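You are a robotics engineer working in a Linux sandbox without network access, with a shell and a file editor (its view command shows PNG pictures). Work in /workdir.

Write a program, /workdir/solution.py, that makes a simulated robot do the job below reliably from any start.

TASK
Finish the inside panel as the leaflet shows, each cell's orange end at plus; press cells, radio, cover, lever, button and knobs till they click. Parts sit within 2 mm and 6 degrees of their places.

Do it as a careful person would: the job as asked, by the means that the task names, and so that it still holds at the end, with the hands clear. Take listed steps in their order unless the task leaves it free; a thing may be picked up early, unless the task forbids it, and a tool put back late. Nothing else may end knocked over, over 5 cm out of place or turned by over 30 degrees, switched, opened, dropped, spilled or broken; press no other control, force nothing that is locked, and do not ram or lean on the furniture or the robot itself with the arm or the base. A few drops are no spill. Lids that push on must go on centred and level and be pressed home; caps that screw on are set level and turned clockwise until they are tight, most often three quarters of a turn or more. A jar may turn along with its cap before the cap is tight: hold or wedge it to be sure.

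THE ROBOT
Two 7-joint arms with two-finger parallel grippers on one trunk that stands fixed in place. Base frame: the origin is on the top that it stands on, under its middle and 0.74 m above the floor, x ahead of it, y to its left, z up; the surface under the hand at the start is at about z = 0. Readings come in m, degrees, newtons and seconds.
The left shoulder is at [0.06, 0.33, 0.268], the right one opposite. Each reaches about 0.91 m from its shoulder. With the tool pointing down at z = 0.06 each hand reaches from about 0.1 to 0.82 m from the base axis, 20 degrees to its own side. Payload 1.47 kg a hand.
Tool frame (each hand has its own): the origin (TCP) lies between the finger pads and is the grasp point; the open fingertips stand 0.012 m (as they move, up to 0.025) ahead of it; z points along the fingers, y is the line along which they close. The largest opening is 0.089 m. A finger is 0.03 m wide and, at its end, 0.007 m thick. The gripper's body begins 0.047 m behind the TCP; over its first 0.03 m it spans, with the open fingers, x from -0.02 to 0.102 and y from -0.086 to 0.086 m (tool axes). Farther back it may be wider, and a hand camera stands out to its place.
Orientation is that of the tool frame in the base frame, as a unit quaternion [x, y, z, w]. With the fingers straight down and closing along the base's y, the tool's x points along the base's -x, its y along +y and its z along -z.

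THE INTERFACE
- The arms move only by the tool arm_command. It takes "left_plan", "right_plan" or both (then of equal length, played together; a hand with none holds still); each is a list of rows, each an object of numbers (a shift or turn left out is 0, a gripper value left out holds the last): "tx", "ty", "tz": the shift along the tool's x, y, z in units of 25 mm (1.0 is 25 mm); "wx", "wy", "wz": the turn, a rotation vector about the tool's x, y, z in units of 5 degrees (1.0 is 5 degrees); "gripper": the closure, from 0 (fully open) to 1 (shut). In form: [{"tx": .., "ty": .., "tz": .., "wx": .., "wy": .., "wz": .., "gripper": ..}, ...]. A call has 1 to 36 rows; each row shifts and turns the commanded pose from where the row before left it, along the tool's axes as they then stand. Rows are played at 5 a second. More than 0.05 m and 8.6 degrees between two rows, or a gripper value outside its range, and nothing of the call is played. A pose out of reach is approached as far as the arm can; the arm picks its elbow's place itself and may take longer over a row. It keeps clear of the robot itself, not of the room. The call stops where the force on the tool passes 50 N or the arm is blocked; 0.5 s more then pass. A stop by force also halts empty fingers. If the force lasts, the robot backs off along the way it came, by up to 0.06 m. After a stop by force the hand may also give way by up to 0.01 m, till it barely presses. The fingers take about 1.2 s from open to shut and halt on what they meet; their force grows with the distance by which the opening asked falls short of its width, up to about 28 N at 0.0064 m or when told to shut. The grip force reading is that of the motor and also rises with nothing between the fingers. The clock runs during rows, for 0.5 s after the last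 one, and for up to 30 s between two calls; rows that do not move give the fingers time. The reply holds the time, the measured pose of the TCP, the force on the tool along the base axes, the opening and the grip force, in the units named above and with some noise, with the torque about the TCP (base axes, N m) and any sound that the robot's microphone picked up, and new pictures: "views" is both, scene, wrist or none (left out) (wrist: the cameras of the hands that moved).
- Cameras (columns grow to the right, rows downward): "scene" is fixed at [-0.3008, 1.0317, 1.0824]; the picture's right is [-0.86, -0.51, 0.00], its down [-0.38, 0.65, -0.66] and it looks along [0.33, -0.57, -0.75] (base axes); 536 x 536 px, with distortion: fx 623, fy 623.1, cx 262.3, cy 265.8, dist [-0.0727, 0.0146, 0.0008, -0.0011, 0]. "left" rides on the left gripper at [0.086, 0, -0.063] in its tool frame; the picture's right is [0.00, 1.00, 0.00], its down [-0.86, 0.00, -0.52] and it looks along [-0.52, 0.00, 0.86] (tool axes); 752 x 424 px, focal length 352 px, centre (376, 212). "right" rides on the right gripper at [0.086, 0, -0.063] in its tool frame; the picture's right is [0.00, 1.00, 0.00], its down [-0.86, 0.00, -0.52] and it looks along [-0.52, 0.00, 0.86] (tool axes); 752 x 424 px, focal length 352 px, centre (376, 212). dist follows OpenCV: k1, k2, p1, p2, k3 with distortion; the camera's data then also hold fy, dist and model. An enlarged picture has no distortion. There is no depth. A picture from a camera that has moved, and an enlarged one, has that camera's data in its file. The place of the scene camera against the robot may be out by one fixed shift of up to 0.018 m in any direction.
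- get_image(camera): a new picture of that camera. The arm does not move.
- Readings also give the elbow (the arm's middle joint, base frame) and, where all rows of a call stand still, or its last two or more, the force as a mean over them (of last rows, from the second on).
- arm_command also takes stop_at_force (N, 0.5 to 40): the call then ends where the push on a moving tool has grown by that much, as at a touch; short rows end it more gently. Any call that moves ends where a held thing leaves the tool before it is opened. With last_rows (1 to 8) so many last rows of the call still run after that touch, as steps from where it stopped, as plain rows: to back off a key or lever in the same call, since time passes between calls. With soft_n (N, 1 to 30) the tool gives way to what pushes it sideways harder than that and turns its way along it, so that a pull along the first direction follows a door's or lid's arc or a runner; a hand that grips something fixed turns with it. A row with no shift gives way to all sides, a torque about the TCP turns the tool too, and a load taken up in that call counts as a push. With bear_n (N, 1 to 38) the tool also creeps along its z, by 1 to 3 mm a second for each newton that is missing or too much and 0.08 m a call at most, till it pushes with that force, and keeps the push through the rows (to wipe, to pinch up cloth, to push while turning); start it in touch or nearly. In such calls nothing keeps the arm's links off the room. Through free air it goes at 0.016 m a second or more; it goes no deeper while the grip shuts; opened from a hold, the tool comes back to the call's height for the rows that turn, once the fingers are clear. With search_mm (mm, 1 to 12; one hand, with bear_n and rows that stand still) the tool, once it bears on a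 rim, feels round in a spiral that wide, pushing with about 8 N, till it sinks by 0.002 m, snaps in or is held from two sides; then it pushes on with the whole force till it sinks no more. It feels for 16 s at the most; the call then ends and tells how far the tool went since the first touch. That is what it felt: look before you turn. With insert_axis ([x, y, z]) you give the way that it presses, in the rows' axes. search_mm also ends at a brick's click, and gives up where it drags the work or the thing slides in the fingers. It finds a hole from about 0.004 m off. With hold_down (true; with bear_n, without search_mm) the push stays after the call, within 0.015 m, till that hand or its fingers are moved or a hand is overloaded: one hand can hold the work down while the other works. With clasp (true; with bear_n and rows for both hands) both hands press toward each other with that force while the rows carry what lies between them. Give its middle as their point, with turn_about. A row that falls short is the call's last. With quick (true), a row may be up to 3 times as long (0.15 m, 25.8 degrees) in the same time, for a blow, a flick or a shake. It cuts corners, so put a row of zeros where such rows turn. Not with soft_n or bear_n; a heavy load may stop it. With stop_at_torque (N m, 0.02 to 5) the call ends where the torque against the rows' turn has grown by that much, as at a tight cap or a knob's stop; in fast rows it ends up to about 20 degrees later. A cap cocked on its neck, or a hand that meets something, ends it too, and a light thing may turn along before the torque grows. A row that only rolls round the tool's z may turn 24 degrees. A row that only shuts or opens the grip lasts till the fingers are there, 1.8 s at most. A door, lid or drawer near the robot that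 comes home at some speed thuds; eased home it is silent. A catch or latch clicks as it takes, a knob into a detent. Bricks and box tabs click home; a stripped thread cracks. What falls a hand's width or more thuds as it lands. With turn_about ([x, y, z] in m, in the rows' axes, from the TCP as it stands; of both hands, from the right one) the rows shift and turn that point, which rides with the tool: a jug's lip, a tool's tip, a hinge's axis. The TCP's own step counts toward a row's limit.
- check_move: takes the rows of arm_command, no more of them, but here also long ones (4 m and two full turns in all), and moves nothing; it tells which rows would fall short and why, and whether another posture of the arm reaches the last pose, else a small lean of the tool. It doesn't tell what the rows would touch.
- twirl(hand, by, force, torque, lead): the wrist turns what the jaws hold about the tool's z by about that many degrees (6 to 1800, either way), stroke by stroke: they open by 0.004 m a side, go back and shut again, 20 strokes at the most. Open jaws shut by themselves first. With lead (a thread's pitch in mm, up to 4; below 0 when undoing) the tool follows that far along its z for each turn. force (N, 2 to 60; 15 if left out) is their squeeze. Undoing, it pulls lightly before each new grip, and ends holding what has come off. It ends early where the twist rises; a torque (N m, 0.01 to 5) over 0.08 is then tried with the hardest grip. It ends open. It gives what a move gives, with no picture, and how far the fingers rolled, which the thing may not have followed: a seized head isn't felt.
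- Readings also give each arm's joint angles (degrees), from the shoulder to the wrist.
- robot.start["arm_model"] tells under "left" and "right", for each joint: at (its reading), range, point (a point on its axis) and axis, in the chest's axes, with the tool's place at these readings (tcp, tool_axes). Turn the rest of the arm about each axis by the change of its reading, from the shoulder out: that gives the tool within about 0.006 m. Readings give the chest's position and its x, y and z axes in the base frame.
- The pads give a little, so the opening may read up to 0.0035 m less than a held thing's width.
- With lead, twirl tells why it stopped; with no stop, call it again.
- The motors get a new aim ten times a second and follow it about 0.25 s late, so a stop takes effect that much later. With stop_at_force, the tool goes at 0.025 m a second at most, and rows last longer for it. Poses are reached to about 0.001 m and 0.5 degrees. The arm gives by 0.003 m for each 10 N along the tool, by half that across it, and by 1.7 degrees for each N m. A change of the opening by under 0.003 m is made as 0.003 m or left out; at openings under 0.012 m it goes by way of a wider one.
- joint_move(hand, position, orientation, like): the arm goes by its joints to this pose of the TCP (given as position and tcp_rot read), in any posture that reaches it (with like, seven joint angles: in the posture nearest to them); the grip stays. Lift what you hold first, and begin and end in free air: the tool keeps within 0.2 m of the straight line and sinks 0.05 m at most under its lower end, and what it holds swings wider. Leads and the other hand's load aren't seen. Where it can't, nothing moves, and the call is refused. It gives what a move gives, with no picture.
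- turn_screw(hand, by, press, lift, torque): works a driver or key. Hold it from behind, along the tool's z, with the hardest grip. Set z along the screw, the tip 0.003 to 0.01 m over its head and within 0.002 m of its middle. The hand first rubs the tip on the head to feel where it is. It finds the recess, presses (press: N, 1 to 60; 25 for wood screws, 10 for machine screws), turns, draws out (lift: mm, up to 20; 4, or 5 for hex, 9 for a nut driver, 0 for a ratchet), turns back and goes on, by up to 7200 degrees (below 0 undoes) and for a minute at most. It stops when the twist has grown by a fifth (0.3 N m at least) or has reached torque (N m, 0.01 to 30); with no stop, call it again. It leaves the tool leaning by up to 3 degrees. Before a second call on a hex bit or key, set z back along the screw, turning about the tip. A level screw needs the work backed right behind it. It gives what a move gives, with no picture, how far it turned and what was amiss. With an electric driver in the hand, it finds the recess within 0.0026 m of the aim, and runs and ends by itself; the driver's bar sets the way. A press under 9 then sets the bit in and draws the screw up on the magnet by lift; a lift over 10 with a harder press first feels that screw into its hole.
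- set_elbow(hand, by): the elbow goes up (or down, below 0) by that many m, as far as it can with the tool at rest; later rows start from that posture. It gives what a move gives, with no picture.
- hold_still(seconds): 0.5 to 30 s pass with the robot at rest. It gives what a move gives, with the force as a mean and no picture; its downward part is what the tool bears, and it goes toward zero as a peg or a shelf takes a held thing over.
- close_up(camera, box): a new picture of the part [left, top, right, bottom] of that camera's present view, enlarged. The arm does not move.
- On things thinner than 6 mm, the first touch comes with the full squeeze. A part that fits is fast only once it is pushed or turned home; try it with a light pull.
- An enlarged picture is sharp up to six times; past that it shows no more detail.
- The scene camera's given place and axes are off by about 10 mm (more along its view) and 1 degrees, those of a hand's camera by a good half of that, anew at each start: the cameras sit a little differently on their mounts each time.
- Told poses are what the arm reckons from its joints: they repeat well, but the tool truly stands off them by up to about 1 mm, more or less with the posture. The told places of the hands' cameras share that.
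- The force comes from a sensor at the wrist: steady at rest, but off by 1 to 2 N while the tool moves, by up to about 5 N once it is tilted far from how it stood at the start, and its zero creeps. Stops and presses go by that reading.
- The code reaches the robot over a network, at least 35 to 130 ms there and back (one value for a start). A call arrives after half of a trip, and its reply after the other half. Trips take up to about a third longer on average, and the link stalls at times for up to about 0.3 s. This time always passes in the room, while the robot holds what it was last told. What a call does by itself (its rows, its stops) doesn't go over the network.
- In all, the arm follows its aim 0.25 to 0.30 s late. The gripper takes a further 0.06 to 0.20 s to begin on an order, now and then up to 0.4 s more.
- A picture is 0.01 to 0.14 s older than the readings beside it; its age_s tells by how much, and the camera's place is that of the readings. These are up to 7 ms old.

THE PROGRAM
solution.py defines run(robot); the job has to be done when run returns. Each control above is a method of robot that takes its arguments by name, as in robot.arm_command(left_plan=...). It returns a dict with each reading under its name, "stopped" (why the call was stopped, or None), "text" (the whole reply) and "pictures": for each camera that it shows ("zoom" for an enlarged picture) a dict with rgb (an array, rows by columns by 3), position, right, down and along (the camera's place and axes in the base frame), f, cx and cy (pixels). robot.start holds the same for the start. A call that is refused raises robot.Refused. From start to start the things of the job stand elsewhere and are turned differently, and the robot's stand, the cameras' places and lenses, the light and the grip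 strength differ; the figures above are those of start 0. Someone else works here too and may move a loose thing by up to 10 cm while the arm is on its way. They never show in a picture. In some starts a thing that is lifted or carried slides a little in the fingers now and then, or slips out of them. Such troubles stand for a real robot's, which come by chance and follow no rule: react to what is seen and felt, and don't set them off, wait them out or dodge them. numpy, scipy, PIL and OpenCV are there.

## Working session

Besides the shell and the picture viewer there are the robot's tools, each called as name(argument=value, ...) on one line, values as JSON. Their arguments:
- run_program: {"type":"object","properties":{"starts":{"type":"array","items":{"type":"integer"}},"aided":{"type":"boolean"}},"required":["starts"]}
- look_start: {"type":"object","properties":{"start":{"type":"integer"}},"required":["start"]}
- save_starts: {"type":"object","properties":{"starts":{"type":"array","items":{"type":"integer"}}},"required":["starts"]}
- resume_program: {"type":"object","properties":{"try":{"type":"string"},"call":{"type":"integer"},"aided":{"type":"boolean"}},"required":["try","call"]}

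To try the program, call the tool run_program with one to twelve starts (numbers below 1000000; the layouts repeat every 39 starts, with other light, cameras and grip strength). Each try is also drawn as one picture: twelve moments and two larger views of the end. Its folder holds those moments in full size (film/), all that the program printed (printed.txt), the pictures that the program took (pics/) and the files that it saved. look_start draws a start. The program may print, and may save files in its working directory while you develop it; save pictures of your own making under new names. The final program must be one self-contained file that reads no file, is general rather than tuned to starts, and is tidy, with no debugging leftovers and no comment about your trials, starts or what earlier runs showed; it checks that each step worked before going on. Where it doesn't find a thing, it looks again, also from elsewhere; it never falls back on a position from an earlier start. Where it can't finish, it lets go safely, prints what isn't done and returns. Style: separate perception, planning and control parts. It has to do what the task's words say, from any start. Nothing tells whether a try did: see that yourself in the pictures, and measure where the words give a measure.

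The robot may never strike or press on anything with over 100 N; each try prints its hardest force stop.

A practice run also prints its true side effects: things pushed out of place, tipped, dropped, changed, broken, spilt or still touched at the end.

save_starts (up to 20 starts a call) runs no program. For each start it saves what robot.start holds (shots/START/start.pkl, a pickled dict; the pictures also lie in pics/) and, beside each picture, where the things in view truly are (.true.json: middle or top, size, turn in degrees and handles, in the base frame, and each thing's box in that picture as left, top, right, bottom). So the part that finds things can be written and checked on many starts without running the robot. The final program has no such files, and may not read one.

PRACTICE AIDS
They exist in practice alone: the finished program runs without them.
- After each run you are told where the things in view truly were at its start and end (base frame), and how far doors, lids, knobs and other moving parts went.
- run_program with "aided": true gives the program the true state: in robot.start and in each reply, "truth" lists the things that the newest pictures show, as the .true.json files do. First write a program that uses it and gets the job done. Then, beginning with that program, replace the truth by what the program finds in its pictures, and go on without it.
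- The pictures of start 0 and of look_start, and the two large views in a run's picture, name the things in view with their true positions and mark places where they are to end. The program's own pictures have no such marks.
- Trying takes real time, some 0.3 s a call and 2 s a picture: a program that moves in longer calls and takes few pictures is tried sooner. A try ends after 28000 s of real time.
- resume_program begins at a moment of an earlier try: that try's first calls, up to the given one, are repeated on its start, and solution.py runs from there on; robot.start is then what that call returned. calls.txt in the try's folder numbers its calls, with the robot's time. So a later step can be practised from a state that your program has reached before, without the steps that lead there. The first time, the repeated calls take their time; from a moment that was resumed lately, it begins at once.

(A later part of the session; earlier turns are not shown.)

run_program(starts=[117,120,121,123,124,125,126,127,128,147,142,139])

```text
start 117: the program ran to its end; ended at 828 s after 434 calls; force stops 0; side effects: none; picture: runs/029_start117/film.png
truly, at the start (base frame, m): cell carrier middle [0.352, 0.03, 0.011], turned -75.0 degrees; return spring cassette middle [0.327, 0.156, 0.009], turned 177.0 degrees; lever spindle middle [0.091, 0.589, 0.025], turned -96.0 degrees; radio module middle [0.373, 0.336, 0.005], turned 11.0 degrees; alkaline cell middle [0.097, -0.002, 0.012], turned -83.0 degrees; alkaline cell middle [0.103, -0.049, 0.012], turned 97.0 degrees; alkaline cell middle [0.109, -0.097, 0.012], turned 97.0 degrees; alkaline cell middle [0.114, -0.145, 0.012], turned -83.0 degrees; cell cover middle [0.474, -0.198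, 0.009], turned 94.0 degrees; paddle lever middle [0.371, 0.57, 0.01], turned 160.0 degrees; lever button middle [0.025, 0.247, 0.007], turned 122.0 degrees; thumb turn knob middle [0.341, 0.437, 0.013], turned -135.0 degrees; privacy turn knob middle [0.299, 0.25, 0.013], turned 165.0 degrees; inside panel leaflet middle [0.547, 0.148, 0.133], turned -95.0 degrees; inside panel housing middle [0.22, 0.2, 0.022], turned -90.0 degrees; lever parts board middle [0.118, 0.511, 0.013], turned -96.0 degrees
truly, at the end (base frame, m): return spring cassette middle [0.22, 0.213, 0.034], turned 90.0 degrees; radio module middle [0.22, 0.161, 0.033], turned -90.0 degrees; cell cover middle [0.22, 0.091, 0.044], turned 90.0 degrees; paddle lever middle [0.22, 0.187, 0.059], turned -90.0 degrees; lever button middle [0.22, 0.213, 0.075], turned 46.0 degrees; thumb turn knob middle [0.22, 0.269, 0.039], turned -90.0 degrees; privacy turn knob middle [0.22, 0.317, 0.039], turned 89.0 degrees
[416, 0 retries] All parts are fitted.
[426, 0 retries] end clock 827.8 cpu 152 wall 1392

start 120: the program ran to its end; ended at 830 s after 434 calls; force stops 0; side effects: none; picture: runs/029_start120/film.png
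truly, at the start (base frame, m): cell carrier middle [0.138, 0.089, 0.011], turned -77.0 degrees; return spring cassette middle [0.496, 0.37, 0.009], turned -36.0 degrees; lever spindle middle [0.212, 0.529, 0.025], turned -89.0 degrees; radio module middle [0.386, 0.077, 0.005], turned -96.0 degrees; alkaline cell middle [0.226, -0.083, 0.012], turned -128.0 degrees; alkaline cell middle [0.197, -0.121, 0.012], turned 52.0 degrees; alkaline cell middle [0.167, -0.159, 0.012], turned 52.0 degrees; alkaline cell middle [0.138, -0.197, 0.012], turned -128.0 degrees; cell cover middle [0.37, -0.164, 0.009], turned -119.0 degrees; paddle lever middle [0.292, 0.631, 0.01], turned -36.0 degrees; thumb turn knob middle [0.408, 0.324, 0.013], turned -25.0 degrees; privacy turn knob middle [0.301, 0.521, 0.018], turned -164.0 degrees; inside panel leaflet middle [0.577, 0.034, 0.133], turned -97.0 degrees; inside panel housing middle [0.27, 0.15, 0.022], turned -90.0 degrees; lever parts board middle [0.249, 0.455, 0.013], turned -89.0 degrees; cell board middle [0.181, -0.141, 0.005], turned -128.0 degrees
truly, at the end (base frame, m): return spring cassette middle [0.27, 0.162, 0.034], turned -90.0 degrees; radio module middle [0.27, 0.11, 0.033], turned -89.0 degrees; cell cover middle [0.27, 0.04, 0.044], turned 89.0 degrees; paddle lever middle [0.27, 0.136, 0.059], turned -90.0 degrees; lever button middle [0.27, 0.162, 0.075], turned -103.0 degrees; thumb turn knob middle [0.27, 0.218, 0.039], turned -90.0 degrees; privacy turn knob middle [0.27, 0.266, 0.039], turned -90.0 degrees
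[432, 1 retries] All parts are fitted.
[434, 1 retries] end clock 830.2 cpu 182 wall 1428

start 121: the program ran to its end; ended at 1137 s after 561 calls; force stops 0; side effects: none; picture: runs/029_start121/film.png
truly, at the start (base frame, m): cell carrier middle [0.423, -0.478, 0.011], turned 106.0 degrees; return spring cassette middle [0.052, -0.178, 0.009], turned 21.0 degrees; lever spindle middle [0.2, 0.2, 0.025], turned -90.0 degrees; radio module middle [0.344, 0.059, 0.005], turned -109.0 degrees; alkaline cell middle [0.119, -0.464, 0.012], turned -108.0 degrees; alkaline cell middle [0.104, -0.509, 0.012], turned 72.0 degrees; alkaline cell middle [0.089, -0.555, 0.012], turned 72.0 degrees; alkaline cell middle [0.075, -0.601, 0.012], turned -108.0 degrees; cell cover middle [0.478, -0.623, 0.009], turned 144.0 degrees; paddle lever middle [0.284, 0.19, 0.015], turned -133.0 degrees; lever button middle [0.342, -0.319, 0.007], turned -34.0 degrees; thumb turn knob middle [0.124, 0.038, 0.013], turned 146.0 degrees; privacy turn knob middle [0.098, -0.105, 0.013], turned 151.0 degrees; inside panel leaflet middle [0.492, -0.175, 0.133], turned -95.0 degrees; cell board middle [0.096, -0.533, 0.005], turned -108.0 degrees; parts bin middle [0.85, 0.09, 0.148], turned 90.0 degrees
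truly, at the end (base frame, m): return spring cassette middle [0.221, -0.188, 0.034], turned -90.0 degrees; radio module middle [0.221, -0.24, 0.033], turned 90.0 degrees; cell cover middle [0.221, -0.31, 0.044], turned -89.0 degrees; paddle lever middle [0.221, -0.214, 0.059], turned -90.0 degrees; lever button middle [0.221, -0.188, 0.075], turned -15.0 degrees; thumb turn knob middle [0.221, -0.132, 0.039], turned -90.0 degrees; privacy turn knob middle [0.221, -0.084, 0.039], turned 90.0 degrees
[553, 4 retries] All parts are fitted.
[555, 4 retries] end clock 1137.1 cpu 266 wall 1892

start 123: the program ran to its end; ended at 863 s after 444 calls; force stops 0; side effects: none; picture: runs/029_start123/film.png
truly, at the start (base frame, m): cell carrier middle [0.32, -0.343, 0.011], turned -94.0 degrees; return spring cassette middle [0.167, -0.044, 0.009], turned 22.0 degrees; lever spindle middle [0.25, 0.3, 0.025], turned -90.0 degrees; radio module middle [0.417, 0.015, 0.005], turned -64.0 degrees; alkaline cell middle [0.202, -0.326, 0.012], turned -97.0 degrees; alkaline cell middle [0.196, -0.374, 0.012], turned 83.0 degrees; alkaline cell middle [0.19, -0.421, 0.012], turned 83.0 degrees; alkaline cell middle [0.183, -0.469, 0.012], turned -97.0 degrees; cell cover middle [0.404, -0.174, 0.009], turned -176.0 degrees; paddle lever middle [0.091, 0.207, 0.01], turned 120.0 degrees; lever button middle [0.396, -0.059, 0.007], turned -151.0 degrees; thumb turn knob middle [0.321, 0.381, 0.013], turned -167.0 degrees; privacy turn knob middle [0.362, 0.017, 0.013], turned -22.0 degrees; inside panel leaflet middle [0.599, -0.175, 0.133], turned -87.0 degrees; inside panel housing middle [0.27, -0.1, 0.022], turned -90.0 degrees; lever parts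 board middle [0.285, 0.225, 0.013], turned -90.0 degrees
truly, at the end (base frame, m): return spring cassette middle [0.27, -0.088, 0.034], turned -89.0 degrees; radio module middle [0.27, -0.14, 0.033], turned -90.0 degrees; cell cover middle [0.27, -0.21, 0.044], turned 90.0 degrees; paddle lever middle [0.271, -0.114, 0.059], turned -90.0 degrees; lever button middle [0.27, -0.088, 0.075], turned -60.0 degrees; thumb turn knob middle [0.27, -0.032, 0.039], turned 90.0 degrees; privacy turn knob middle [0.27, 0.016, 0.039], turned 90.0 degrees
[438, 2 retries] All parts are fitted.
[440, 2 retries] end clock 863.3 cpu 171 wall 1523

start 124: the program ran to its end; ended at 816 s after 434 calls; force stops 2, the hardest at 54 N; side effects: none; picture: runs/029_start124/film.png
truly, at the start (base frame, m): cell carrier middle [0.206, -0.228, 0.011], turned 110.0 degrees; return spring cassette middle [0.495, 0.468, 0.009], turned 39.0 degrees; lever spindle middle [0.24, 0.684, 0.025], turned -93.0 degrees; radio module middle [0.364, 0.212, 0.005], turned -162.0 degrees; alkaline cell middle [0.146, 0.08, 0.012], turned -94.0 degrees; alkaline cell middle [0.143, 0.032, 0.012], turned 86.0 degrees; alkaline cell middle [0.139, -0.016, 0.012], turned 86.0 degrees; alkaline cell middle [0.136, -0.064, 0.012], turned -94.0 degrees; cell cover middle [0.319, -0.265, 0.009], turned 104.0 degrees; paddle lever middle [0.243, 0.754, 0.01], turned 148.0 degrees; lever button middle [0.101, 0.466, 0.007], turned -38.0 degrees; thumb turn knob middle [0.414, 0.417, 0.013], turned 141.0 degrees; privacy turn knob middle [0.367, 0.268, 0.013], turned -1.0 degrees; inside panel leaflet middle [0.588, 0.161, 0.133], turned -85.0 degrees; lever parts board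 middle [0.272, 0.608, 0.013], turned -93.0 degrees; inside panel housing middle [0.27, 0.25, 0.022], turned -90.0 degrees
truly, at the end (base frame, m): return spring cassette middle [0.27, 0.263, 0.034], turned -90.0 degrees; radio module middle [0.27, 0.211, 0.033], turned 90.0 degrees; cell cover middle [0.27, 0.141, 0.044], turned 90.0 degrees; paddle lever middle [0.27, 0.237, 0.059], turned -90.0 degrees; lever button middle [0.27, 0.263, 0.075], turned -91.0 degrees; thumb turn knob middle [0.27, 0.319, 0.039], turned 90.0 degrees; privacy turn knob middle [0.27, 0.367, 0.039], turned 90.0 degrees
[428, 1 retries] All parts are fitted.
[432, 1 retries] end clock 815.7 cpu 154 wall 1427

start 125: the program ran to its end; ended at 902 s after 489 calls; force stops 0; side effects: none; picture: runs/029_start125/film.png
truly, at the start (base frame, m): cell carrier middle [0.429, -0.39, 0.011], turned -100.0 degrees; radio module middle [0.185, -0.323, 0.005], turned 53.0 degrees; alkaline cell middle [0.301, -0.404, 0.012], turned -100.0 degrees; alkaline cell middle [0.293, -0.451, 0.012], turned 80.0 degrees; alkaline cell middle [0.285, -0.499, 0.012], turned 80.0 degrees; alkaline cell middle [0.278, -0.546, 0.012], turned -100.0 degrees; cell cover middle [0.036, -0.512, 0.009], turned 86.0 degrees; paddle lever middle [0.159, 0.049, 0.01], turned -65.0 degrees; lever button middle [0.466, 0.172, 0.007], turned -134.0 degrees; thumb turn knob middle [0.396, 0.127, 0.013], turned -8.0 degrees; inside panel leaflet middle [0.548, -0.08, 0.133], turned -85.0 degrees; inside panel housing middle [0.27, -0.15, 0.022], turned -90.0 degrees; lever parts board middle [0.285, 0.175, 0.013], turned -90.0 degrees
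truly, at the end (base frame, m): return spring cassette middle [0.271, -0.138, 0.034], turned 90.0 degrees; radio module middle [0.271, -0.19, 0.033], turned 90.0 degrees; cell cover middle [0.271, -0.26, 0.044], turned -90.0 degrees; paddle lever middle [0.271, -0.164, 0.059], turned -90.0 degrees; lever button middle [0.271, -0.138, 0.075], turned -105.0 degrees; thumb turn knob middle [0.271, -0.082, 0.039], turned -90.0 degrees; privacy turn knob middle [0.27, -0.034, 0.039], turned 90.0 degrees
[487, 2 retries] All parts are fitted.
[489, 2 retries] end clock 902.3 cpu 170 wall 1509

start 126: the program ran to its end; ended at 887 s after 449 calls; force stops 0; side effects: none; picture: runs/029_start126/film.png
truly, at the start (base frame, m): cell carrier middle [0.382, -0.226, 0.011], turned -99.0 degrees; return spring cassette middle [0.433, -0.04, 0.009], turned 96.0 degrees; lever spindle middle [0.25, 0.402, 0.025], turned -89.0 degrees; radio module middle [0.378, -0.021, 0.005], turned -17.0 degrees; alkaline cell middle [0.234, -0.259, 0.012], turned -103.0 degrees; alkaline cell middle [0.223, -0.306, 0.012], turned 77.0 degrees; alkaline cell middle [0.212, -0.352, 0.012], turned 77.0 degrees; alkaline cell middle [0.201, -0.399, 0.012], turned -103.0 degrees; cell cover middle [0.46, -0.346, 0.009], turned -24.0 degrees; paddle lever middle [0.347, 0.328, 0.016], turned -106.0 degrees; lever button middle [0.396, 0.452, 0.007], turned 127.0 degrees; thumb turn knob middle [0.436, 0.258, 0.013], turned -1.0 degrees; privacy turn knob middle [0.151, 0.257, 0.013], turned 128.0 degrees; inside panel leaflet middle [0.596, 0.016, 0.133], turned -95.0 degrees; inside panel housing middle [0.27, 0.0, 0.022], turned -90.0 degrees; lever parts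 board middle [0.287, 0.328, 0.013], turned -89.0 degrees
truly, at the end (base frame, m): return spring cassette middle [0.271, 0.012, 0.034], turned -90.0 degrees; radio module middle [0.271, -0.04, 0.033], turned 90.0 degrees; cell cover middle [0.271, -0.11, 0.044], turned -90.0 degrees; paddle lever middle [0.271, -0.014, 0.059], turned -89.0 degrees; lever button middle [0.27, 0.012, 0.075], turned -104.0 degrees; thumb turn knob middle [0.27, 0.068, 0.039], turned 90.0 degrees; privacy turn knob middle [0.27, 0.116, 0.039], turned -90.0 degrees
[447, 1 retries] All parts are fitted.
[449, 1 retries] end clock 886.5 cpu 192 wall 1561

start 127: the program ran to its end; ended at 5213 s after 1079 calls; force stops 0; side effects: none; picture: runs/029_start127/film.png
truly, at the start (base frame, m): cell carrier middle [0.083, -0.114, 0.011], turned 43.0 degrees; return spring cassette middle [0.085, 0.453, 0.009], turned 133.0 degrees; lever spindle middle [0.262, 0.436, 0.025], turned -86.0 degrees; radio module middle [0.352, -0.15, 0.005], turned -117.0 degrees; alkaline cell middle [0.25, -0.187, 0.012], turned -90.0 degrees; alkaline cell middle [0.25, -0.235, 0.012], turned 90.0 degrees; alkaline cell middle [0.25, -0.283, 0.012], turned 90.0 degrees; alkaline cell middle [0.25, -0.331, 0.012], turned -90.0 degrees; cell cover middle [0.412, -0.448, 0.009], turned -63.0 degrees; paddle lever middle [0.307, 0.395, 0.015], turned 97.0 degrees; lever button middle [0.312, 0.308, 0.012], turned 74.0 degrees; thumb turn knob middle [0.354, 0.311, 0.018], turned -87.0 degrees; privacy turn knob middle [0.157, 0.5, 0.013], turned 131.0 degrees; inside panel leaflet middle [0.598, -0.018, 0.133], turned -85.0 degrees; inside panel housing middle [0.27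, 0.05, 0.022], turned -90.0 degrees; lever parts board middle [0.302, 0.363, 0.013], turned -86.0 degrees
truly, at the end (base frame, m): return spring cassette middle [0.27, 0.062, 0.034], turned -91.0 degrees; radio module middle [0.27, 0.01, 0.033], turned 90.0 degrees; cell cover middle [0.27, -0.06, 0.044], turned 90.0 degrees; paddle lever middle [0.27, 0.036, 0.059], turned -91.0 degrees; lever button middle [0.312, 0.308, 0.012], turned 74.0 degrees; thumb turn knob middle [0.354, 0.311, 0.018], turned -87.0 degrees; privacy turn knob middle [0.157, 0.5, 0.013], turned 131.0 degrees
[1066, 4 retries] Stopped, as the button is nowhere to be seen. Not fitted: button, privacy knob, thumb knob.
[1068, 4 retries] end clock 5213.3 cpu 4278 wall 8276

start 128: the program ran to its end; ended at 1010 s after 604 calls; force stops 0; side effects: none; picture: runs/029_start128/film.png
truly, at the start (base frame, m): cell carrier middle [0.335, -0.11, 0.011], turned -36.0 degrees; return spring cassette middle [0.403, 0.368, 0.009], turned 46.0 degrees; lever spindle middle [0.207, 0.604, 0.025], turned -100.0 degrees; radio module middle [0.373, 0.518, 0.005], turned -173.0 degrees; alkaline cell middle [0.152, -0.008, 0.012], turned -107.0 degrees; alkaline cell middle [0.138, -0.054, 0.012], turned 73.0 degrees; alkaline cell middle [0.124, -0.1, 0.012], turned 73.0 degrees; alkaline cell middle [0.109, -0.146, 0.012], turned -107.0 degrees; cell cover middle [0.365, -0.29, 0.009], turned -138.0 degrees; paddle lever middle [0.27, 0.551, 0.015], turned 169.0 degrees; lever button middle [0.185, 0.241, 0.007], turned 0.0 degrees; thumb turn knob middle [0.17, 0.177, 0.013], turned 148.0 degrees; privacy turn knob middle [0.426, 0.112, 0.013], turned -93.0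 degrees; inside panel leaflet middle [0.585, 0.175, 0.133], turned -96.0 degrees; inside panel housing middle [0.27, 0.15, 0.022], turned -90.0 degrees; lever parts board middle [0.229, 0.524, 0.013], turned -100.0 degrees
truly, at the end (base frame, m): return spring cassette middle [0.271, 0.162, 0.034], turned -90.0 degrees; radio module middle [0.271, 0.111, 0.033], turned 90.0 degrees; cell cover middle [0.27, 0.041, 0.044], turned 90.0 degrees; paddle lever middle [0.271, 0.137, 0.059], turned -90.0 degrees; lever button middle [0.27, 0.163, 0.075], turned -89.0 degrees; thumb turn knob middle [0.27, 0.219, 0.039], turned -90.0 degrees; privacy turn knob middle [0.27, 0.267, 0.039], turned 89.0 degrees
[528, 11 retries] All parts are fitted.
[530, 11 retries] end clock 1010.4 cpu 263 wall 1703

start 147: the program ran to its end; ended at 1036 s after 517 calls; force stops 1, the hardest at 67 N; side effects: none; picture: runs/029_start147/film.png
truly, at the start (base frame, m): cell carrier middle [0.376, -0.306, 0.011], turned 156.0 degrees; return spring cassette middle [0.213, 0.193, 0.009], turned 63.0 degrees; lever spindle middle [0.351, 0.257, 0.025], turned -91.0 degrees; radio module middle [0.383, -0.125, 0.005], turned 94.0 degrees; alkaline cell middle [0.27, -0.401, 0.012], turned -106.0 degrees; alkaline cell middle [0.256, -0.447, 0.012], turned 74.0 degrees; alkaline cell middle [0.243, -0.493, 0.012], turned 74.0 degrees; alkaline cell middle [0.23, -0.539, 0.012], turned -106.0 degrees; cell cover middle [0.415, -0.526, 0.009], turned -35.0 degrees; paddle lever middle [0.048, 0.217, 0.01], turned -143.0 degrees; lever button middle [0.365, 0.012, 0.007], turned 116.0 degrees; thumb turn knob middle [0.106, -0.136, 0.013], turned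 -178.0 degrees; privacy turn knob middle [0.184, -0.123, 0.012], turned -90.0 degrees; inside panel leaflet middle [0.582, -0.168, 0.133], turned -89.0 degrees; inside panel housing middle [0.27, -0.15, 0.022], turned -90.0 degrees; lever parts board middle [0.385, 0.181, 0.013], turned -91.0 degrees
truly, at the end (base frame, m): return spring cassette middle [0.27, -0.138, 0.034], turned -90.0 degrees; radio module middle [0.27, -0.19, 0.033], turned 90.0 degrees; cell cover middle [0.27, -0.26, 0.044], turned 90.0 degrees; paddle lever middle [0.27, -0.164, 0.059], turned -90.0 degrees; lever button middle [0.27, -0.138, 0.075], turned 106.0 degrees; thumb turn knob middle [0.27, -0.082, 0.039], turned 91.0 degrees; privacy turn knob middle [0.27, -0.034, 0.039], turned -89.0 degrees
[500, 10 retries] All parts are fitted.
[502, 10 retries] end clock 1035.6 cpu 236 wall 1692

start 142: the program ran to its end; ended at 914 s after 573 calls; force stops 0; side effects: none; picture: runs/029_start142/film.png
truly, at the start (base frame, m): cell carrier middle [0.216, -0.36, 0.011], turned -22.0 degrees; return spring cassette middle [0.483, 0.506, 0.009], turned -119.0 degrees; lever spindle middle [0.27, 0.539, 0.025], turned -91.0 degrees; radio module middle [0.374, 0.068, 0.005], turned 46.0 degrees; alkaline cell middle [0.183, -0.099, 0.012], turned -97.0 degrees; alkaline cell middle [0.177, -0.147, 0.012], turned 83.0 degrees; alkaline cell middle [0.171, -0.195, 0.012], turned 83.0 degrees; alkaline cell middle [0.165, -0.242, 0.012], turned -97.0 degrees; cell cover middle [0.455, -0.096, 0.009], turned -161.0 degrees; paddle lever middle [0.143, 0.577, 0.01], turned -11.0 degrees; thumb turn knob middle [0.335, 0.498, 0.016], turned -133.0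 degrees; privacy turn knob middle [0.36, 0.162, 0.013], turned 83.0 degrees; inside panel leaflet middle [0.558, 0.232, 0.133], turned -76.0 degrees; inside panel housing middle [0.27, 0.15, 0.022], turned -90.0 degrees; lever parts board middle [0.305, 0.464, 0.013], turned -91.0 degrees; cell board middle [0.174, -0.172, 0.005], turned -97.0 degrees
truly, at the end (base frame, m): return spring cassette middle [0.271, 0.163, 0.034], turned -90.0 degrees; radio module middle [0.271, 0.11, 0.033], turned 90.0 degrees; cell cover middle [0.27, 0.04, 0.044], turned 90.0 degrees; paddle lever middle [0.27, 0.136, 0.059], turned -90.0 degrees; lever button middle [0.27, 0.162, 0.075], turned -76.0 degrees; thumb turn knob middle [0.27, 0.218, 0.039], turned -90.0 degrees; privacy turn knob middle [0.27, 0.266, 0.039], turned 90.0 degrees
[514, 8 retries] All parts are fitted.
[516, 8 retries] end clock 913.6 cpu 167 wall 1457

start 139: the program ran to its end; ended at 865 s after 453 calls; force stops 0; side effects: none; picture: runs/029_start139/film.png
truly, at the start (base frame, m): cell carrier middle [0.324, -0.261, 0.011], turned -125.0 degrees; lever spindle middle [0.243, 0.207, 0.025], turned -100.0 degrees; radio module middle [0.294, -0.051, 0.005], turned 13.0 degrees; alkaline cell middle [0.22, -0.476, 0.012], turned -116.0 degrees; alkaline cell middle [0.199, -0.519, 0.012], turned 64.0 degrees; alkaline cell middle [0.178, -0.562, 0.012], turned 64.0 degrees; alkaline cell middle [0.156, -0.605, 0.012], turned -116.0 degrees; cell cover middle [0.351, -0.587, 0.009], turned 52.0 degrees; paddle lever middle [0.287, 0.074, 0.015], turned 46.0 degrees; lever button middle [0.495, -0.005, 0.007], turned 8.0 degrees; inside panel leaflet middle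 [0.498, -0.271, 0.133], turned -90.0 degrees; inside panel housing middle [0.22, -0.2, 0.022], turned -90.0 degrees; lever parts board middle [0.264, 0.127, 0.013], turned -100.0 degrees; cell board middle [0.188, -0.541, 0.005], turned -116.0 degrees
truly, at the end (base frame, m): return spring cassette middle [0.22, -0.189, 0.034], turned -90.0 degrees; radio module middle [0.22, -0.24, 0.033], turned 90.0 degrees; cell cover middle [0.22, -0.31, 0.044], turned 90.0 degrees; paddle lever middle [0.22, -0.214, 0.059], turned -90.0 degrees; lever button middle [0.22, -0.188, 0.075], turned -120.0 degrees; thumb turn knob middle [0.22, -0.132, 0.039], turned -90.0 degrees; privacy turn knob middle [0.22, -0.084, 0.039], turned -90.0 degrees
[447, 1 retries] All parts are fitted.
[449, 1 retries] end clock 864.6 cpu 165 wall 1483
```

```bash
cd /workdir; for r in runs/029_*; do echo "== $r"; grep -E "PRINT|!!|search_mm|cannot" $r/log.txt | grep -v "end clock" | cut -c1-170; done
```

```text
== runs/029_start117
[283 520.8]     l rows4 bear_n=6 search_mm=3.5 p [227.7 211.   68.8] e [0. 0. 0.] gap 8.2 F [0.9 0.4 0.6] stopped in row 4 (left hand): it sank and bears again, or is hel
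[305 568.9]     l rows4 bear_n=6 search_mm=3.5 p [219.7 206.2  85.5] e [0. 0. 0.] gap 34.7 F [0.2 0.7 0.5] stopped in row 4 (left hand): it sank and bears again, or is he
[373 722.6]     r rows4 bear_n=6 search_mm=3.5 p [223.3 315.6  68.4] e [0. 0. 0.] gap 7.4 F [ 0.1  0.4 -0.5] stopped in row 4 (right hand): it sank and bears again, or is
[404 783.2]     l rows4 bear_n=6 search_mm=3.5 p [225.7 267.5  68.8] e [0. 0. 0.] gap 8.2 F [-0.3  0.4  0.2] stopped in row 4 (left hand): it sank and bears again, or is 
[416 809.4] PRINT All parts are fitted.
[416 809.4]   !! joint_move the robot refused joint_move: it found no way there; nothing moved
[416 809.4]   !! joint_move the robot refused joint_move: it found no way there; nothing moved
[418 814.0]   !! joint_move the robot refused joint_move: it found no way there; nothing moved
[418 814.0]   !! joint_move the robot refused joint_move: it found no way there; nothing moved
[420 816.8]   !! joint_move the robot refused joint_move: it found no way there; nothing moved
[420 816.8]   !! joint_move the robot refused joint_move: it found no way there; nothing moved
[420 816.8]   !! joint_move the robot refused joint_move: it found no way there; nothing moved
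[422 819.1]   !! joint_move the robot refused joint_move: it found no way there; nothing moved
== runs/029_start120
[263 478.1] PRINT Trying again: the cassette has moved in the fingers.
[361 694.6]     r rows4 bear_n=6 search_mm=3.5 p [270.4 162.2 101.2] e [0. 0. 0.] gap 20.4 F [-0.9  0.   2. ] stopped in row 4 (right hand): it sank and bears again, or i
[388 742.7]     l rows4 bear_n=6 search_mm=3.5 p [270.3 267.1  68.5] e [0. 0. 0.] gap 7.6 F [0.3 0.2 1.6] stopped in row 4 (left hand): it sank and bears again, or is hel
[423 811.7]     l rows4 bear_n=6 search_mm=3.5 p [269.5 217.9  67.4] e [0. 0. 0.] gap 8.0 F [0.7 0.4 1. ] stopped in row 4 (left hand): it sank and bears again, or is hel
[432 825.3] PRINT All parts are fitted.
== runs/029_start121
[65 121.7]   !! joint_move the radio slipped out of the fingers
[65 121.7] PRINT Trying again: the radio slipped out of the fingers.
[106 212.7]     l rows4 bear_n=6 search_mm=3.5 p [ 229.6 -238.7   62.3] e [0. 0. 0.] gap 9.9 F [ 0.6 -0.4  0.8] stopped in row 4 (left hand): it sank and bears again, or 
[144 289.6] PRINT Trying again: the carrier is not home.
[220 462.7] PRINT Trying again: no posture found for the next move.
[264 558.9]   !! joint_move the robot refused joint_move: it found no way there; nothing moved
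[265 562.1]   !! joint_move the robot refused joint_move: it found no way there; nothing moved
[307 631.1]   !! joint_move the robot refused joint_move: it found no way there; nothing moved
[308 634.3]   !! joint_move the robot refused joint_move: it found no way there; nothing moved
[309 635.7]   !! joint_move the robot refused joint_move: it found no way there; nothing moved
[310 636.9]   !! joint_move the robot refused joint_move: it found no way there; nothing moved
[362 735.4] PRINT Trying again: the fingers missed the cassette.
[388 793.6]     l rows4 bear_n=6 search_mm=3.5 p [ 219.2 -183.8   64.1] e [0. 0. 0.] gap 21.8 F [ 1.2 -0.6  0.7] stopped in row 4 (left hand): it sank and bears again, or
[415 862.5]     r rows4 bear_n=6 search_mm=3.5 p [ 226.2 -186.8   69.4] e [0. 0. 0.] gap 8.0 F [ 0.3 -0.5  0.5] stopped in row 4 (right hand): it sank and bears again, or
[496 1037.0]     l rows4 bear_n=6 search_mm=3.5 p [ 221.6 -187.9  101.7] e [0. 0. 0.] gap 20.8 F [-0.8  0.6  1.2] stopped in row 4 (left hand): it sank and bears again, o
[543 1116.0]     l rows4 bear_n=6 search_mm=3.5 p [ 220.1 -131.4   67.2] e [0. 0. 0.] gap 8.0 F [0.6 0.3 0.2] stopped in row 4 (left hand): it sank and bears again, or is
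[553 1132.3] PRINT All parts are fitted.
== runs/029_start123
[73 147.8] PRINT Trying again: the radio jammed in its socket.
[80 161.9]     l rows4 bear_n=6 search_mm=3.5 p [ 268.8 -139.5   65.9] e [0. 0. 0.] gap 9.9 F [ 0.3 -0.7  1.2] stopped in row 4 (left hand): it sank and bears again, or i
[140 305.9]   !! joint_move the robot refused joint_move: it found no way there; nothing moved
[140 305.9]   !! joint_move the robot refused joint_move: it found no way there; nothing moved
[232 483.9]   !! joint_move the robot refused joint_move: it found no way there; nothing moved
[232 483.9]   !! joint_move the robot refused joint_move: it found no way there; nothing moved
[295 598.0] PRINT Trying again: the cassette jammed in its socket.
[324 655.4]     r rows4 bear_n=6 search_mm=3.5 p [268.6 -88.   68.1] e [0. 0. 0.] gap 8.0 F [ 0.6 -0.4  1.5] stopped in row 4 (right hand): it sank and bears again, or is
[373 743.3]     r rows4 bear_n=6 search_mm=3.5 p [271.  -88.3 101.7] e [0. 0. 0.] gap 20.5 F [-1.5  0.5  0.4] stopped in row 4 (right hand): it sank and bears again, or i
[438 858.8] PRINT All parts are fitted.
== runs/029_start124
[100 206.5] PRINT Trying again: the carrier has moved in the fingers.
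[107 215.9]     l rows4 bear_n=6 search_mm=3.5 p [270.9 139.6  58.1] e [0. 0. 0.] gap 58.1 F [-0.6  0.1 -0.2] stopped in row 4 (left hand): it sank and bears again, or is
[347 661.5]   !! joint_move the robot refused joint_move: it found no way there; nothing moved
[348 663.9]   !! joint_move the robot refused joint_move: it found no way there; nothing moved
[358 678.4]     l rows4 bear_n=6 search_mm=3.5 p [268.8 262.3 103.3] e [0. 0. 0.] gap 20.5 F [-0.5 -0.4  0.9] stopped in row 4 (left hand): it sank and bears again, or is
[391 740.8]     l rows4 bear_n=6 search_mm=3.5 p [275.9 366.3  68.2] e [0. 0. 0.] gap 7.6 F [-0.3 -0.7  0.2] stopped in row 4 (left hand): it sank and bears again, or is 
[417 783.0]     l rows4 bear_n=6 search_mm=3.5 p [276.6 318.2  69.1] e [0. 0. 0.] gap 8.1 F [-0.3 -0.7  0. ] stopped in row 4 (left hand): it sank and bears again, or is 
[428 807.2] PRINT All parts are fitted.
== runs/029_start125
[212 397.1]   !! arm_command the cell slipped out of the fingers
[212 397.1] PRINT Trying again: the cell slipped out of the fingers.
[292 536.7] PRINT Trying again: the right hand did not arrive.
[427 789.9]     l rows4 bear_n=6 search_mm=3.5 p [ 261.7 -133.5  101.2] e [0. 0. 0.] gap 20.9 F [0.8 0.4 1.4] stopped in row 4 (left hand): it sank and bears again, or is
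[454 837.7]     l rows4 bear_n=6 search_mm=3.5 p [271.4 -33.5  65.4] e [0. 0. 0.] gap 7.7 F [-0.4  0.6  1.9] stopped in row 4 (left hand): it sank and bears again, or is 
[487 897.1] PRINT All parts are fitted.
== runs/029_start126
[77 145.0]     l rows4 bear_n=6 search_mm=3.5 p [270.7 -38.7  64.5] e [0. 0. 0.] gap 10.0 F [ 0.4 -0.8  0.6] stopped in row 4 (left hand): it sank and bears again, or is 
[99 203.7] PRINT Trying again: the fingers missed the carrier.
[409 811.7]     r rows4 bear_n=6 search_mm=3.5 p [269.5 120.2  65.2] e [0. 0. 0.] gap 22.7 F [-0.2 -0.3  1.2] stopped in row 4 (right hand): it sank and bears again, or i
[447 881.4] PRINT All parts are fitted.
== runs/029_start127
[70 129.7]     r rows4 bear_n=6 search_mm=3.5 p [271.2  10.2  65.6] e [0. 0. 0.] gap 10.1 F [0.  0.1 1.1] stopped in row 4 (right hand): it sank and bears again, or is he
[203 370.8]   !! arm_command the cell slipped out of the fingers
[203 370.8] PRINT Trying again: the cell slipped out of the fingers.
[279 520.6]   !! joint_move the robot refused joint_move: it found no way there; nothing moved
[280 524.1]   !! joint_move the robot refused joint_move: it found no way there; nothing moved
[281 525.9]   !! joint_move the robot refused joint_move: it found no way there; nothing moved
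[288 536.6] PRINT Trying again: the cassette has moved in the fingers.
[562 1831.1]   !! joint_move the robot refused joint_move: it found no way there; nothing moved
[563 1838.8]   !! joint_move the robot refused joint_move: it found no way there; nothing moved
[564 1840.8]   !! joint_move the robot refused joint_move: it found no way there; nothing moved
[737 2987.7] PRINT Trying again: the button lies a little otherwise than it seemed.
[745 3024.5] PRINT Trying again: the fingers missed the button.
[986 4410.7]   !! joint_move the robot refused joint_move: it found no way there; nothing moved
[987 4412.5]   !! joint_move the robot refused joint_move: it found no way there; nothing moved
[988 4414.6]   !! joint_move the robot refused joint_move: it found no way there; nothing moved
[989 4414.6]   cannot slide
[990 4415.9]   !! joint_move the robot refused joint_move: it found no way there; nothing moved
[991 4415.9]   cannot slide
[992 4417.1]   !! joint_move the robot refused joint_move: it found no way there; nothing moved
[993 4417.1]   cannot slide
[1066 5178.0] PRINT Stopped, as the button is nowhere to be seen. Not fitted: button, privacy knob, thumb knob.
== runs/029_start128
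[72 131.3]     r rows4 bear_n=6 search_mm=3.5 p [271.6 110.1  68.5] e [0. 0. 0.] gap 10.0 F [0.2 1.2 0.9] stopped in row 4 (right hand): it sank and bears again, or is he
[332 613.7]   !! joint_move the robot refused joint_move: it found no way there; nothing moved
[333 616.1]   !! joint_move the robot refused joint_move: it found no way there; nothing moved
[334 617.6]   !! joint_move the robot refused joint_move: it found no way there; nothing moved
[335 618.7]   !! joint_move the robot refused joint_move: it found no way there; nothing moved
[336 618.7]   cannot slide
[337 619.8]   !! joint_move the robot refused joint_move: it found no way there; nothing moved
[338 619.8]   cannot slide
[338 619.8] PRINT Trying again: the robot refused joint_move: it found no way there; nothing moved.
[338 619.8]   !! joint_move the robot refused joint_move: it found no way there; nothing moved
[339 619.8]   cannot slide
[340 631.2]   !! joint_move the robot refused joint_move: it found no way there; nothing moved
[341 631.2]   cannot slide
[341 631.2]   !! joint_move the robot refused joint_move: it found no way there; nothing moved
[343 632.4]   !! joint_move the robot refused joint_move: it found no way there; nothing moved
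[344 632.4]   cannot slide
[344 632.4]   !! joint_move the robot refused joint_move: it found no way there; nothing moved
[345 632.4]   cannot slide
[345 632.4]   !! joint_move the robot refused joint_move: it found no way there; nothing moved
[347 634.3]   !! joint_move the robot refused joint_move: it found no way there; nothing moved
[348 634.3]   cannot slide
[348 634.3] PRINT Trying again: the robot refused joint_move: it found no way there; nothing moved.
[348 634.3]   !! joint_move the robot refused joint_move: it found no way there; nothing moved
[349 634.3]   cannot slide
[349 634.3]   !! joint_move the robot refused joint_move: it found no way there; nothing moved
[350 634.3]   cannot slide
[350 634.3]   !! joint_move the robot refused joint_move: it found no way there; nothing moved
[352 645.5]   !! joint_move the robot refused joint_move: it found no way there; nothing moved
[353 645.5]   cannot slide
[353 645.5]   !! joint_move the robot refused joint_move: it found no way there; nothing moved
[354 645.5]   cannot slide
[354 645.5]   !! joint_move the robot refused joint_move: it found no way there; nothing moved
[355 645.5]   cannot slide
[355 645.5] PRINT Trying again: the robot refused joint_move: it found no way there; nothing moved.
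[355 645.5]   !! joint_move the robot refused joint_move: it found no way there; nothing moved
[355 645.5]   !! joint_move the robot refused joint_move: it found no way there; nothing moved
[356 645.5]   cannot slide
[356 645.5]   !! joint_move the robot refused joint_move: it found no way there; nothing moved
[357 645.5]   cannot slide
[357 645.5]   !! joint_move the robot refused joint_move: it found no way there; nothing moved
[358 645.5]   cannot slide
[358 645.5]   !! joint_move the robot refused joint_move: it found no way there; nothing moved
[359 645.5]   cannot slide
[359 645.5] PRINT Trying again: the robot refused joint_move: it found no way there; nothing moved.
[359 645.5]   !! joint_move the robot refused joint_move: it found no way there; nothing moved
[359 645.5]   !! joint_move the robot refused joint_move: it found no way there; nothing moved
[367 680.3]   !! joint_move the robot refused joint_move: it found no way there; nothing moved
[368 681.7]   !! joint_move the robot refused joint_move: it found no way there; nothing moved
[369 682.8]   !! joint_move the robot refused joint_move: it found no way there; nothing moved
[370 682.8]   cannot slide
[370 682.8]   !! joint_move the robot refused joint_move: it found no way there; nothing moved
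[372 684.7]   !! joint_move the robot refused joint_move: it found no way there; nothing moved
[372 684.7]   !! joint_move the robot refused joint_move: it found no way there; nothing moved
[373 684.7]   cannot slide
[373 684.7] PRINT Trying again: the robot refused joint_move: it found no way there; nothing moved.
[374 699.3]   !! joint_move the robot refused joint_move: it found no way there; nothing moved
[375 700.7]   !! joint_move the robot refused joint_move: it found no way there; nothing moved
[376 701.9]   !! joint_move the robot refused joint_move: it found no way there; nothing moved
[377 701.9]   cannot slide
[377 701.9]   !! joint_move the robot refused joint_move: it found no way there; nothing moved
[379 704.2]   !! joint_move the robot refused joint_move: it found no way there; nothing moved
[379 704.2]   !! joint_move the robot refused joint_move: it found no way there; nothing moved
[379 704.2] PRINT Trying again: the robot refused joint_move: it found no way there; nothing moved.
[382 722.5]   !! joint_move the robot refused joint_move: it found no way there; nothing moved
[383 723.9]   !! joint_move the robot refused joint_move: it found no way there; nothing moved
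[384 725.0]   !! joint_move the robot refused joint_move: it found no way there; nothing moved
[385 725.0]   cannot slide
[385 725.0]   !! joint_move the robot refused joint_move: it found no way there; nothing moved
[386 725.0]   cannot slide
[387 726.1]   !! joint_move the robot refused joint_move: it found no way there; nothing moved
[388 726.1]   cannot slide
[388 726.1] PRINT Trying again: the robot refused joint_move: it found no way there; nothing moved.
[390 740.1]   !! joint_move the robot refused joint_move: it found no way there; nothing moved
[391 741.7]   !! joint_move the robot refused joint_move: it found no way there; nothing moved
[392 742.8]   !! joint_move the robot refused joint_move: it found no way there; nothing moved
[393 742.8]   cannot slide
[393 742.8]   !! joint_move the robot refused joint_move: it found no way there; nothing moved
[394 742.8]   cannot slide
[394 742.8]   !! joint_move the robot refused joint_move: it found no way there; nothing moved
[396 744.1]   !! joint_move the robot refused joint_move: it found no way there; nothing moved
< truncated lines 175-180 >
...   !! joint_move the robot refused joint_move: it found no way there; nothing moved
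[405 773.3]   !! joint_move the robot refused joint_move: it found no way there; nothing moved
[406 773.3]   cannot slide
[406 773.3]   !! joint_move the robot refused joint_move: it found no way there; nothing moved
[407 773.3]   cannot slide
[408 774.4]   !! joint_move the robot refused joint_move: it found no way there; nothing moved
[409 774.4]   cannot slide
[409 774.4] PRINT Trying again: the robot refused joint_move: it found no way there; nothing moved.
[409 774.4]   !! joint_move the robot refused joint_move: it found no way there; nothing moved
[409 774.4]   !! joint_move the robot refused joint_move: it found no way there; nothing moved
[411 791.8]   !! joint_move the robot refused joint_move: it found no way there; nothing moved
[411 791.8]   !! joint_move the robot refused joint_move: it found no way there; nothing moved
[411 791.8]   !! joint_move the robot refused joint_move: it found no way there; nothing moved
[413 793.6]   !! joint_move the robot refused joint_move: it found no way there; nothing moved
[413 793.6]   !! joint_move the robot refused joint_move: it found no way there; nothing moved
[415 795.0]   !! joint_move the robot refused joint_move: it found no way there; nothing moved
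[420 809.2]   !! joint_move the robot refused joint_move: it found no way there; nothing moved
[421 810.5]   !! joint_move the robot refused joint_move: it found no way there; nothing moved
[422 811.6]   !! joint_move the robot refused joint_move: it found no way there; nothing moved
[423 811.6]   cannot slide
[423 811.6]   !! joint_move the robot refused joint_move: it found no way there; nothing moved
[425 813.6]   !! joint_move the robot refused joint_move: it found no way there; nothing moved
[425 813.6]   !! joint_move the robot refused joint_move: it found no way there; nothing moved
[426 813.6]   cannot slide
[426 813.6] PRINT Trying again: the robot refused joint_move: it found no way there; nothing moved.
[456 881.8]     l rows4 bear_n=6 search_mm=3.5 p [270.4 162.8 101. ] e [0. 0. 0.] gap 20.8 F [-0.1 -0.5  1.4] stopped in row 4 (left hand): it sank and bears again, or is
[496 958.0]   !! joint_move the robot refused joint_move: it found no way there; nothing moved
[497 959.3]   !! joint_move the robot refused joint_move: it found no way there; nothing moved
[498 959.3]   cannot slide
[499 960.4]   !! joint_move the robot refused joint_move: it found no way there; nothing moved
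[500 960.4]   cannot slide
[501 961.3]   !! joint_move the robot refused joint_move: it found no way there; nothing moved
[502 961.3]   cannot slide
[502 961.3]   !! joint_move the robot refused joint_move: it found no way there; nothing moved
[503 961.3]   cannot slide
[503 961.3] PRINT Trying again: the robot refused joint_move: it found no way there; nothing moved.
[528 1004.9] PRINT All parts are fitted.
== runs/029_start139
[74 149.0]     l rows4 bear_n=6 search_mm=3.5 p [ 239.2 -238.5   64.3] e [0. 0. 0.] gap 10.0 F [-0.1 -0.3  0.7] stopped in row 4 (left hand): it sank and bears again, or 
[106 227.7]     r rows4 bear_n=6 search_mm=3.5 p [ 220.1 -293.7   61.3] e [0. 0. 0.] gap 58.0 F [-1.4 -0.6  0.7] stopped in row 4 (right hand): it sank and bears again, o
[135 296.1]   !! joint_move the robot refused joint_move: it found no way there; nothing moved
[135 296.1]   !! joint_move the robot refused joint_move: it found no way there; nothing moved
[145 310.4] PRINT Trying again: no posture found for the next move.
[186 381.2]   !! joint_move the robot refused joint_move: it found no way there; nothing moved
[187 384.2]   !! joint_move the robot refused joint_move: it found no way there; nothing moved
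[376 728.4]     l rows4 bear_n=6 search_mm=3.5 p [ 220.8 -187.7  101. ] e [0. 0. 0.] gap 20.8 F [-0.5 -0.3  1.2] stopped in row 4 (left hand): it sank and bears again, or
[405 777.9]     r rows4 bear_n=6 search_mm=3.5 p [219.9 -84.3  65.8] e [0. 0. 0.] gap 7.6 F [-0.3  0.5  1.7] stopped in row 4 (right hand): it sank and bears again, or is
[439 843.8]     l rows4 bear_n=6 search_mm=3.5 p [ 219.1 -131.3   66.6] e [0. 0. 0.] gap 8.0 F [ 0.4 -0.3  0.1] stopped in row 4 (left hand): it sank and bears again, or 
[447 858.2] PRINT All parts are fitted.
== runs/029_start142
[70 122.1]     r rows4 bear_n=6 search_mm=3.5 p [273.3 109.1  68.8] e [0. 0. 0.] gap 10.1 F [0.6 0.8 0.9] stopped in row 4 (right hand): it sank and bears again, or is he
[95 172.8]     r rows4 bear_n=6 search_mm=3.5 p [272.4  31.2  60. ] e [0. 0. 0.] gap 58.1 F [0.6 0.7 1.1] stopped in row 4 (right hand): it sank and bears again, or is he
[346 627.2]   !! joint_move the robot refused joint_move: it found no way there; nothing moved
[347 628.6]   !! joint_move the robot refused joint_move: it found no way there; nothing moved
[348 629.7]   !! joint_move the robot refused joint_move: it found no way there; nothing moved
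[349 629.7]   cannot slide
[349 629.7]   !! joint_move the robot refused joint_move: it found no way there; nothing moved
[350 629.7]   cannot slide
[351 630.7]   !! joint_move the robot refused joint_move: it found no way there; nothing moved
[352 630.7]   cannot slide
[352 630.7] PRINT Trying again: the robot refused joint_move: it found no way there; nothing moved.
[353 635.5]   !! joint_move the robot refused joint_move: it found no way there; nothing moved
[354 637.6]   !! joint_move the robot refused joint_move: it found no way there; nothing moved
[354 637.6]   !! joint_move the robot refused joint_move: it found no way there; nothing moved
[355 637.6]   cannot slide
[356 638.9]   !! joint_move the robot refused joint_move: it found no way there; nothing moved
[357 638.9]   cannot slide
[358 639.9]   !! joint_move the robot refused joint_move: it found no way there; nothing moved
[359 639.9]   cannot slide
[359 639.9] PRINT Trying again: the robot refused joint_move: it found no way there; nothing moved.
[360 644.5]   !! joint_move the robot refused joint_move: it found no way there; nothing moved
[361 646.5]   !! joint_move the robot refused joint_move: it found no way there; nothing moved
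[361 646.5]   !! joint_move the robot refused joint_move: it found no way there; nothing moved
[362 646.5]   cannot slide
[363 647.7]   !! joint_move the robot refused joint_move: it found no way there; nothing moved
[364 647.7]   cannot slide
[364 647.7]   !! joint_move the robot refused joint_move: it found no way there; nothing moved
[365 647.7]   cannot slide
[365 647.7] PRINT Trying again: the robot refused joint_move: it found no way there; nothing moved.
[366 651.7]   !! joint_move the robot refused joint_move: it found no way there; nothing moved
[367 653.1]   !! joint_move the robot refused joint_move: it found no way there; nothing moved
[368 653.1]   cannot slide
[369 654.3]   !! joint_move the robot refused joint_move: it found no way there; nothing moved
[370 654.3]   cannot slide
[370 654.3]   !! joint_move the robot refused joint_move: it found no way there; nothing moved
[371 654.3]   cannot slide
[371 654.3]   !! joint_move the robot refused joint_move: it found no way there; nothing moved
[373 655.4]   !! joint_move the robot refused joint_move: it found no way there; nothing moved
[374 655.4]   cannot slide
[374 655.4] PRINT Trying again: the robot refused joint_move: it found no way there; nothing moved.
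[375 658.6]   !! joint_move the robot refused joint_move: it found no way there; nothing moved
[376 660.0]   !! joint_move the robot refused joint_move: it found no way there; nothing moved
[377 661.1]   !! joint_move the robot refused joint_move: it found no way there; nothing moved
[378 661.1]   cannot slide
[379 662.1]   !! joint_move the robot refused joint_move: it found no way there; nothing moved
[380 662.1]   cannot slide
[380 662.1]   !! joint_move the robot refused joint_move: it found no way there; nothing moved
[381 662.1]   cannot slide
[381 662.1] PRINT Trying again: the robot refused joint_move: it found no way there; nothing moved.
[381 662.1]   !! joint_move the robot refused joint_move: it found no way there; nothing moved
[381 662.1]   !! joint_move the robot refused joint_move: it found no way there; nothing moved
[383 668.6]   !! joint_move the robot refused joint_move: it found no way there; nothing moved
[383 668.6]   !! joint_move the robot refused joint_move: it found no way there; nothing moved
[385 671.4]   !! joint_move the robot refused joint_move: it found no way there; nothing moved
[385 671.4]   !! joint_move the robot refused joint_move: it found no way there; nothing moved
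[385 671.4]   !! joint_move the robot refused joint_move: it found no way there; nothing moved
[387 672.8]   !! joint_move the robot refused joint_move: it found no way there; nothing moved
[393 686.8]   !! joint_move the robot refused joint_move: it found no way there; nothing moved
[394 688.2]   !! joint_move the robot refused joint_move: it found no way there; nothing moved
[395 689.2]   !! joint_move the robot refused joint_move: it found no way there; nothing moved
[396 689.2]   cannot slide
[397 690.4]   !! joint_move the robot refused joint_move: it found no way there; nothing moved
[398 690.4]   cannot slide
[398 690.4]   !! joint_move the robot refused joint_move: it found no way there; nothing moved
[399 690.4]   cannot slide
[399 690.4] PRINT Trying again: the robot refused joint_move: it found no way there; nothing moved.
[400 695.5]   !! joint_move the robot refused joint_move: it found no way there; nothing moved
[401 697.9]   !! joint_move the robot refused joint_move: it found no way there; nothing moved
[401 697.9]   !! joint_move the robot refused joint_move: it found no way there; nothing moved
[402 699.2]   !! joint_move the robot refused joint_move: it found no way there; nothing moved
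[403 699.2]   cannot slide
[404 700.2]   !! joint_move the robot refused joint_move: it found no way there; nothing moved
[405 700.2]   cannot slide
[405 700.2] PRINT Trying again: the robot refused joint_move: it found no way there; nothing moved.
[406 704.9]   !! joint_move the robot refused joint_move: it found no way there; nothing moved
[407 707.1]   !! joint_move the robot refused joint_move: it found no way there; nothing moved
[408 708.6]   !! joint_move the robot refused joint_move: it found no way there; nothing moved
[409 708.6]   cannot slide
[409 708.6]   !! joint_move the robot refused joint_move: it found no way there; nothing moved
[410 708.6]   cannot slide
[410 708.6]   !! joint_move the robot refused joint_move: it found no way there; nothing moved
[411 708.6]   cannot slide
[411 708.6] PRINT Trying again: the robot refused joint_move: it found no way there; nothing moved.
[412 734.5]   !! joint_move the robot refused joint_move: it found no way there; nothing moved
[413 734.5]   cannot slide
[413 734.5]   !! joint_move the robot refused joint_move: it found no way there; nothing moved
[414 734.5]   cannot slide
[415 735.6]   !! joint_move the robot refused joint_move: it found no way there; nothing moved
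[416 735.6]   cannot slide
[417 736.5]   !! joint_move the robot refused joint_move: it found no way there; nothing moved
[418 736.5]   cannot slide
[418 736.5]   !! joint_move the robot refused joint_move: it found no way there; nothing moved
[420 739.0]   !! joint_move the robot refused joint_move: it found no way there; nothing moved
[433 764.8]   !! joint_move the robot refused joint_move: it found no way there; nothing moved
[434 767.5]   !! joint_move the robot refused joint_move: it found no way there; nothing moved
[443 781.5]     l rows4 bear_n=6 search_mm=3.5 p [270.  162.6 101.5] e [0. 0. 0.] gap 20.4 F [0.1 0.9 1.6] stopped in row 4 (left hand): it sank and bears again, or is he
[476 841.5]     r rows4 bear_n=6 search_mm=3.5 p [272.8 265.   65.7] e [0. 0. 0.] gap 7.7 F [-0.2  0.1  1.1] stopped in row 4 (right hand): it sank and bears again, or is
[514 908.9] PRINT All parts are fitted.
== runs/029_start147
[81 161.3] PRINT Trying again: the left arm was stopped on its way.
[98 203.6]     l rows4 bear_n=6 search_mm=3.5 p [ 269.4 -260.4   56.7] e [0. 0. 0.] gap 58.0 F [-1.1  2.5  6.5]   
[309 612.4]   !! joint_move the robot refused joint_move: it found no way there; nothing moved
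[310 613.4]   !! joint_move the robot refused joint_move: it found no way there; nothing moved
[319 623.8] PRINT Trying again: no free way for the left arm.
[319 623.8] PRINT Trying again: no free way for the left arm.
[319 623.8] PRINT Trying again: no free way for the left arm.
[319 623.8] PRINT Trying again: no free way for the left arm.
[319 623.8] PRINT Trying again: no free way for the left arm.
[319 623.8] PRINT Trying again: no free way for the left arm.
[319 623.8]   !! joint_move the robot refused joint_move: it found no way there; nothing moved
[321 650.9]   !! joint_move the robot refused joint_move: it found no way there; nothing moved
[322 653.2]   !! joint_move the robot refused joint_move: it found no way there; nothing moved
[335 687.2]   !! joint_move the robot refused joint_move: it found no way there; nothing moved
[336 689.6]   !! joint_move the robot refused joint_move: it found no way there; nothing moved
[337 690.9]   !! joint_move the robot refused joint_move: it found no way there; nothing moved
[338 692.9]   !! joint_move the robot refused joint_move: it found no way there; nothing moved
[339 692.9]   cannot slide
[339 692.9]   !! joint_move the robot refused joint_move: it found no way there; nothing moved
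[340 692.9]   cannot slide
[340 692.9] PRINT Trying again: the robot refused joint_move: it found no way there; nothing moved.
[340 692.9]   !! joint_move the robot refused joint_move: it found no way there; nothing moved
[340 692.9]   !! joint_move the robot refused joint_move: it found no way there; nothing moved
[341 695.8]   !! joint_move the robot refused joint_move: it found no way there; nothing moved
[342 695.8]   cannot slide
[343 697.2]   !! joint_move the robot refused joint_move: it found no way there; nothing moved
[344 697.2]   cannot slide
[345 699.2]   !! joint_move the robot refused joint_move: it found no way there; nothing moved
[346 699.2]   cannot slide
[346 699.2] PRINT Trying again: the robot refused joint_move: it found no way there; nothing moved.
[388 785.4] PRINT Trying again: the fingers missed the button.
[428 870.2]     l rows4 bear_n=6 search_mm=3.5 p [ 269.9 -146.3  101.5] e [0. 0. 0.] gap 20.7 F [-0.3 -0.4  1.1] stopped in row 4 (left hand): it sank and bears again, or
[465 965.8]     r rows4 bear_n=6 search_mm=3.5 p [290.7 -33.7  66. ] e [0. 0. 0.] gap 7.6 F [-0.5 -0.2  0.7] stopped in row 4 (right hand): it sank and bears again, or is
[490 1012.1]     l rows4 bear_n=6 search_mm=3.5 p [270.2 -81.3  66.8] e [0. 0. 0.] gap 8.1 F [ 0.1 -0.3  1.4] stopped in row 4 (left hand): it sank and bears again, or is
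[500 1029.6] PRINT All parts are fitted.
```

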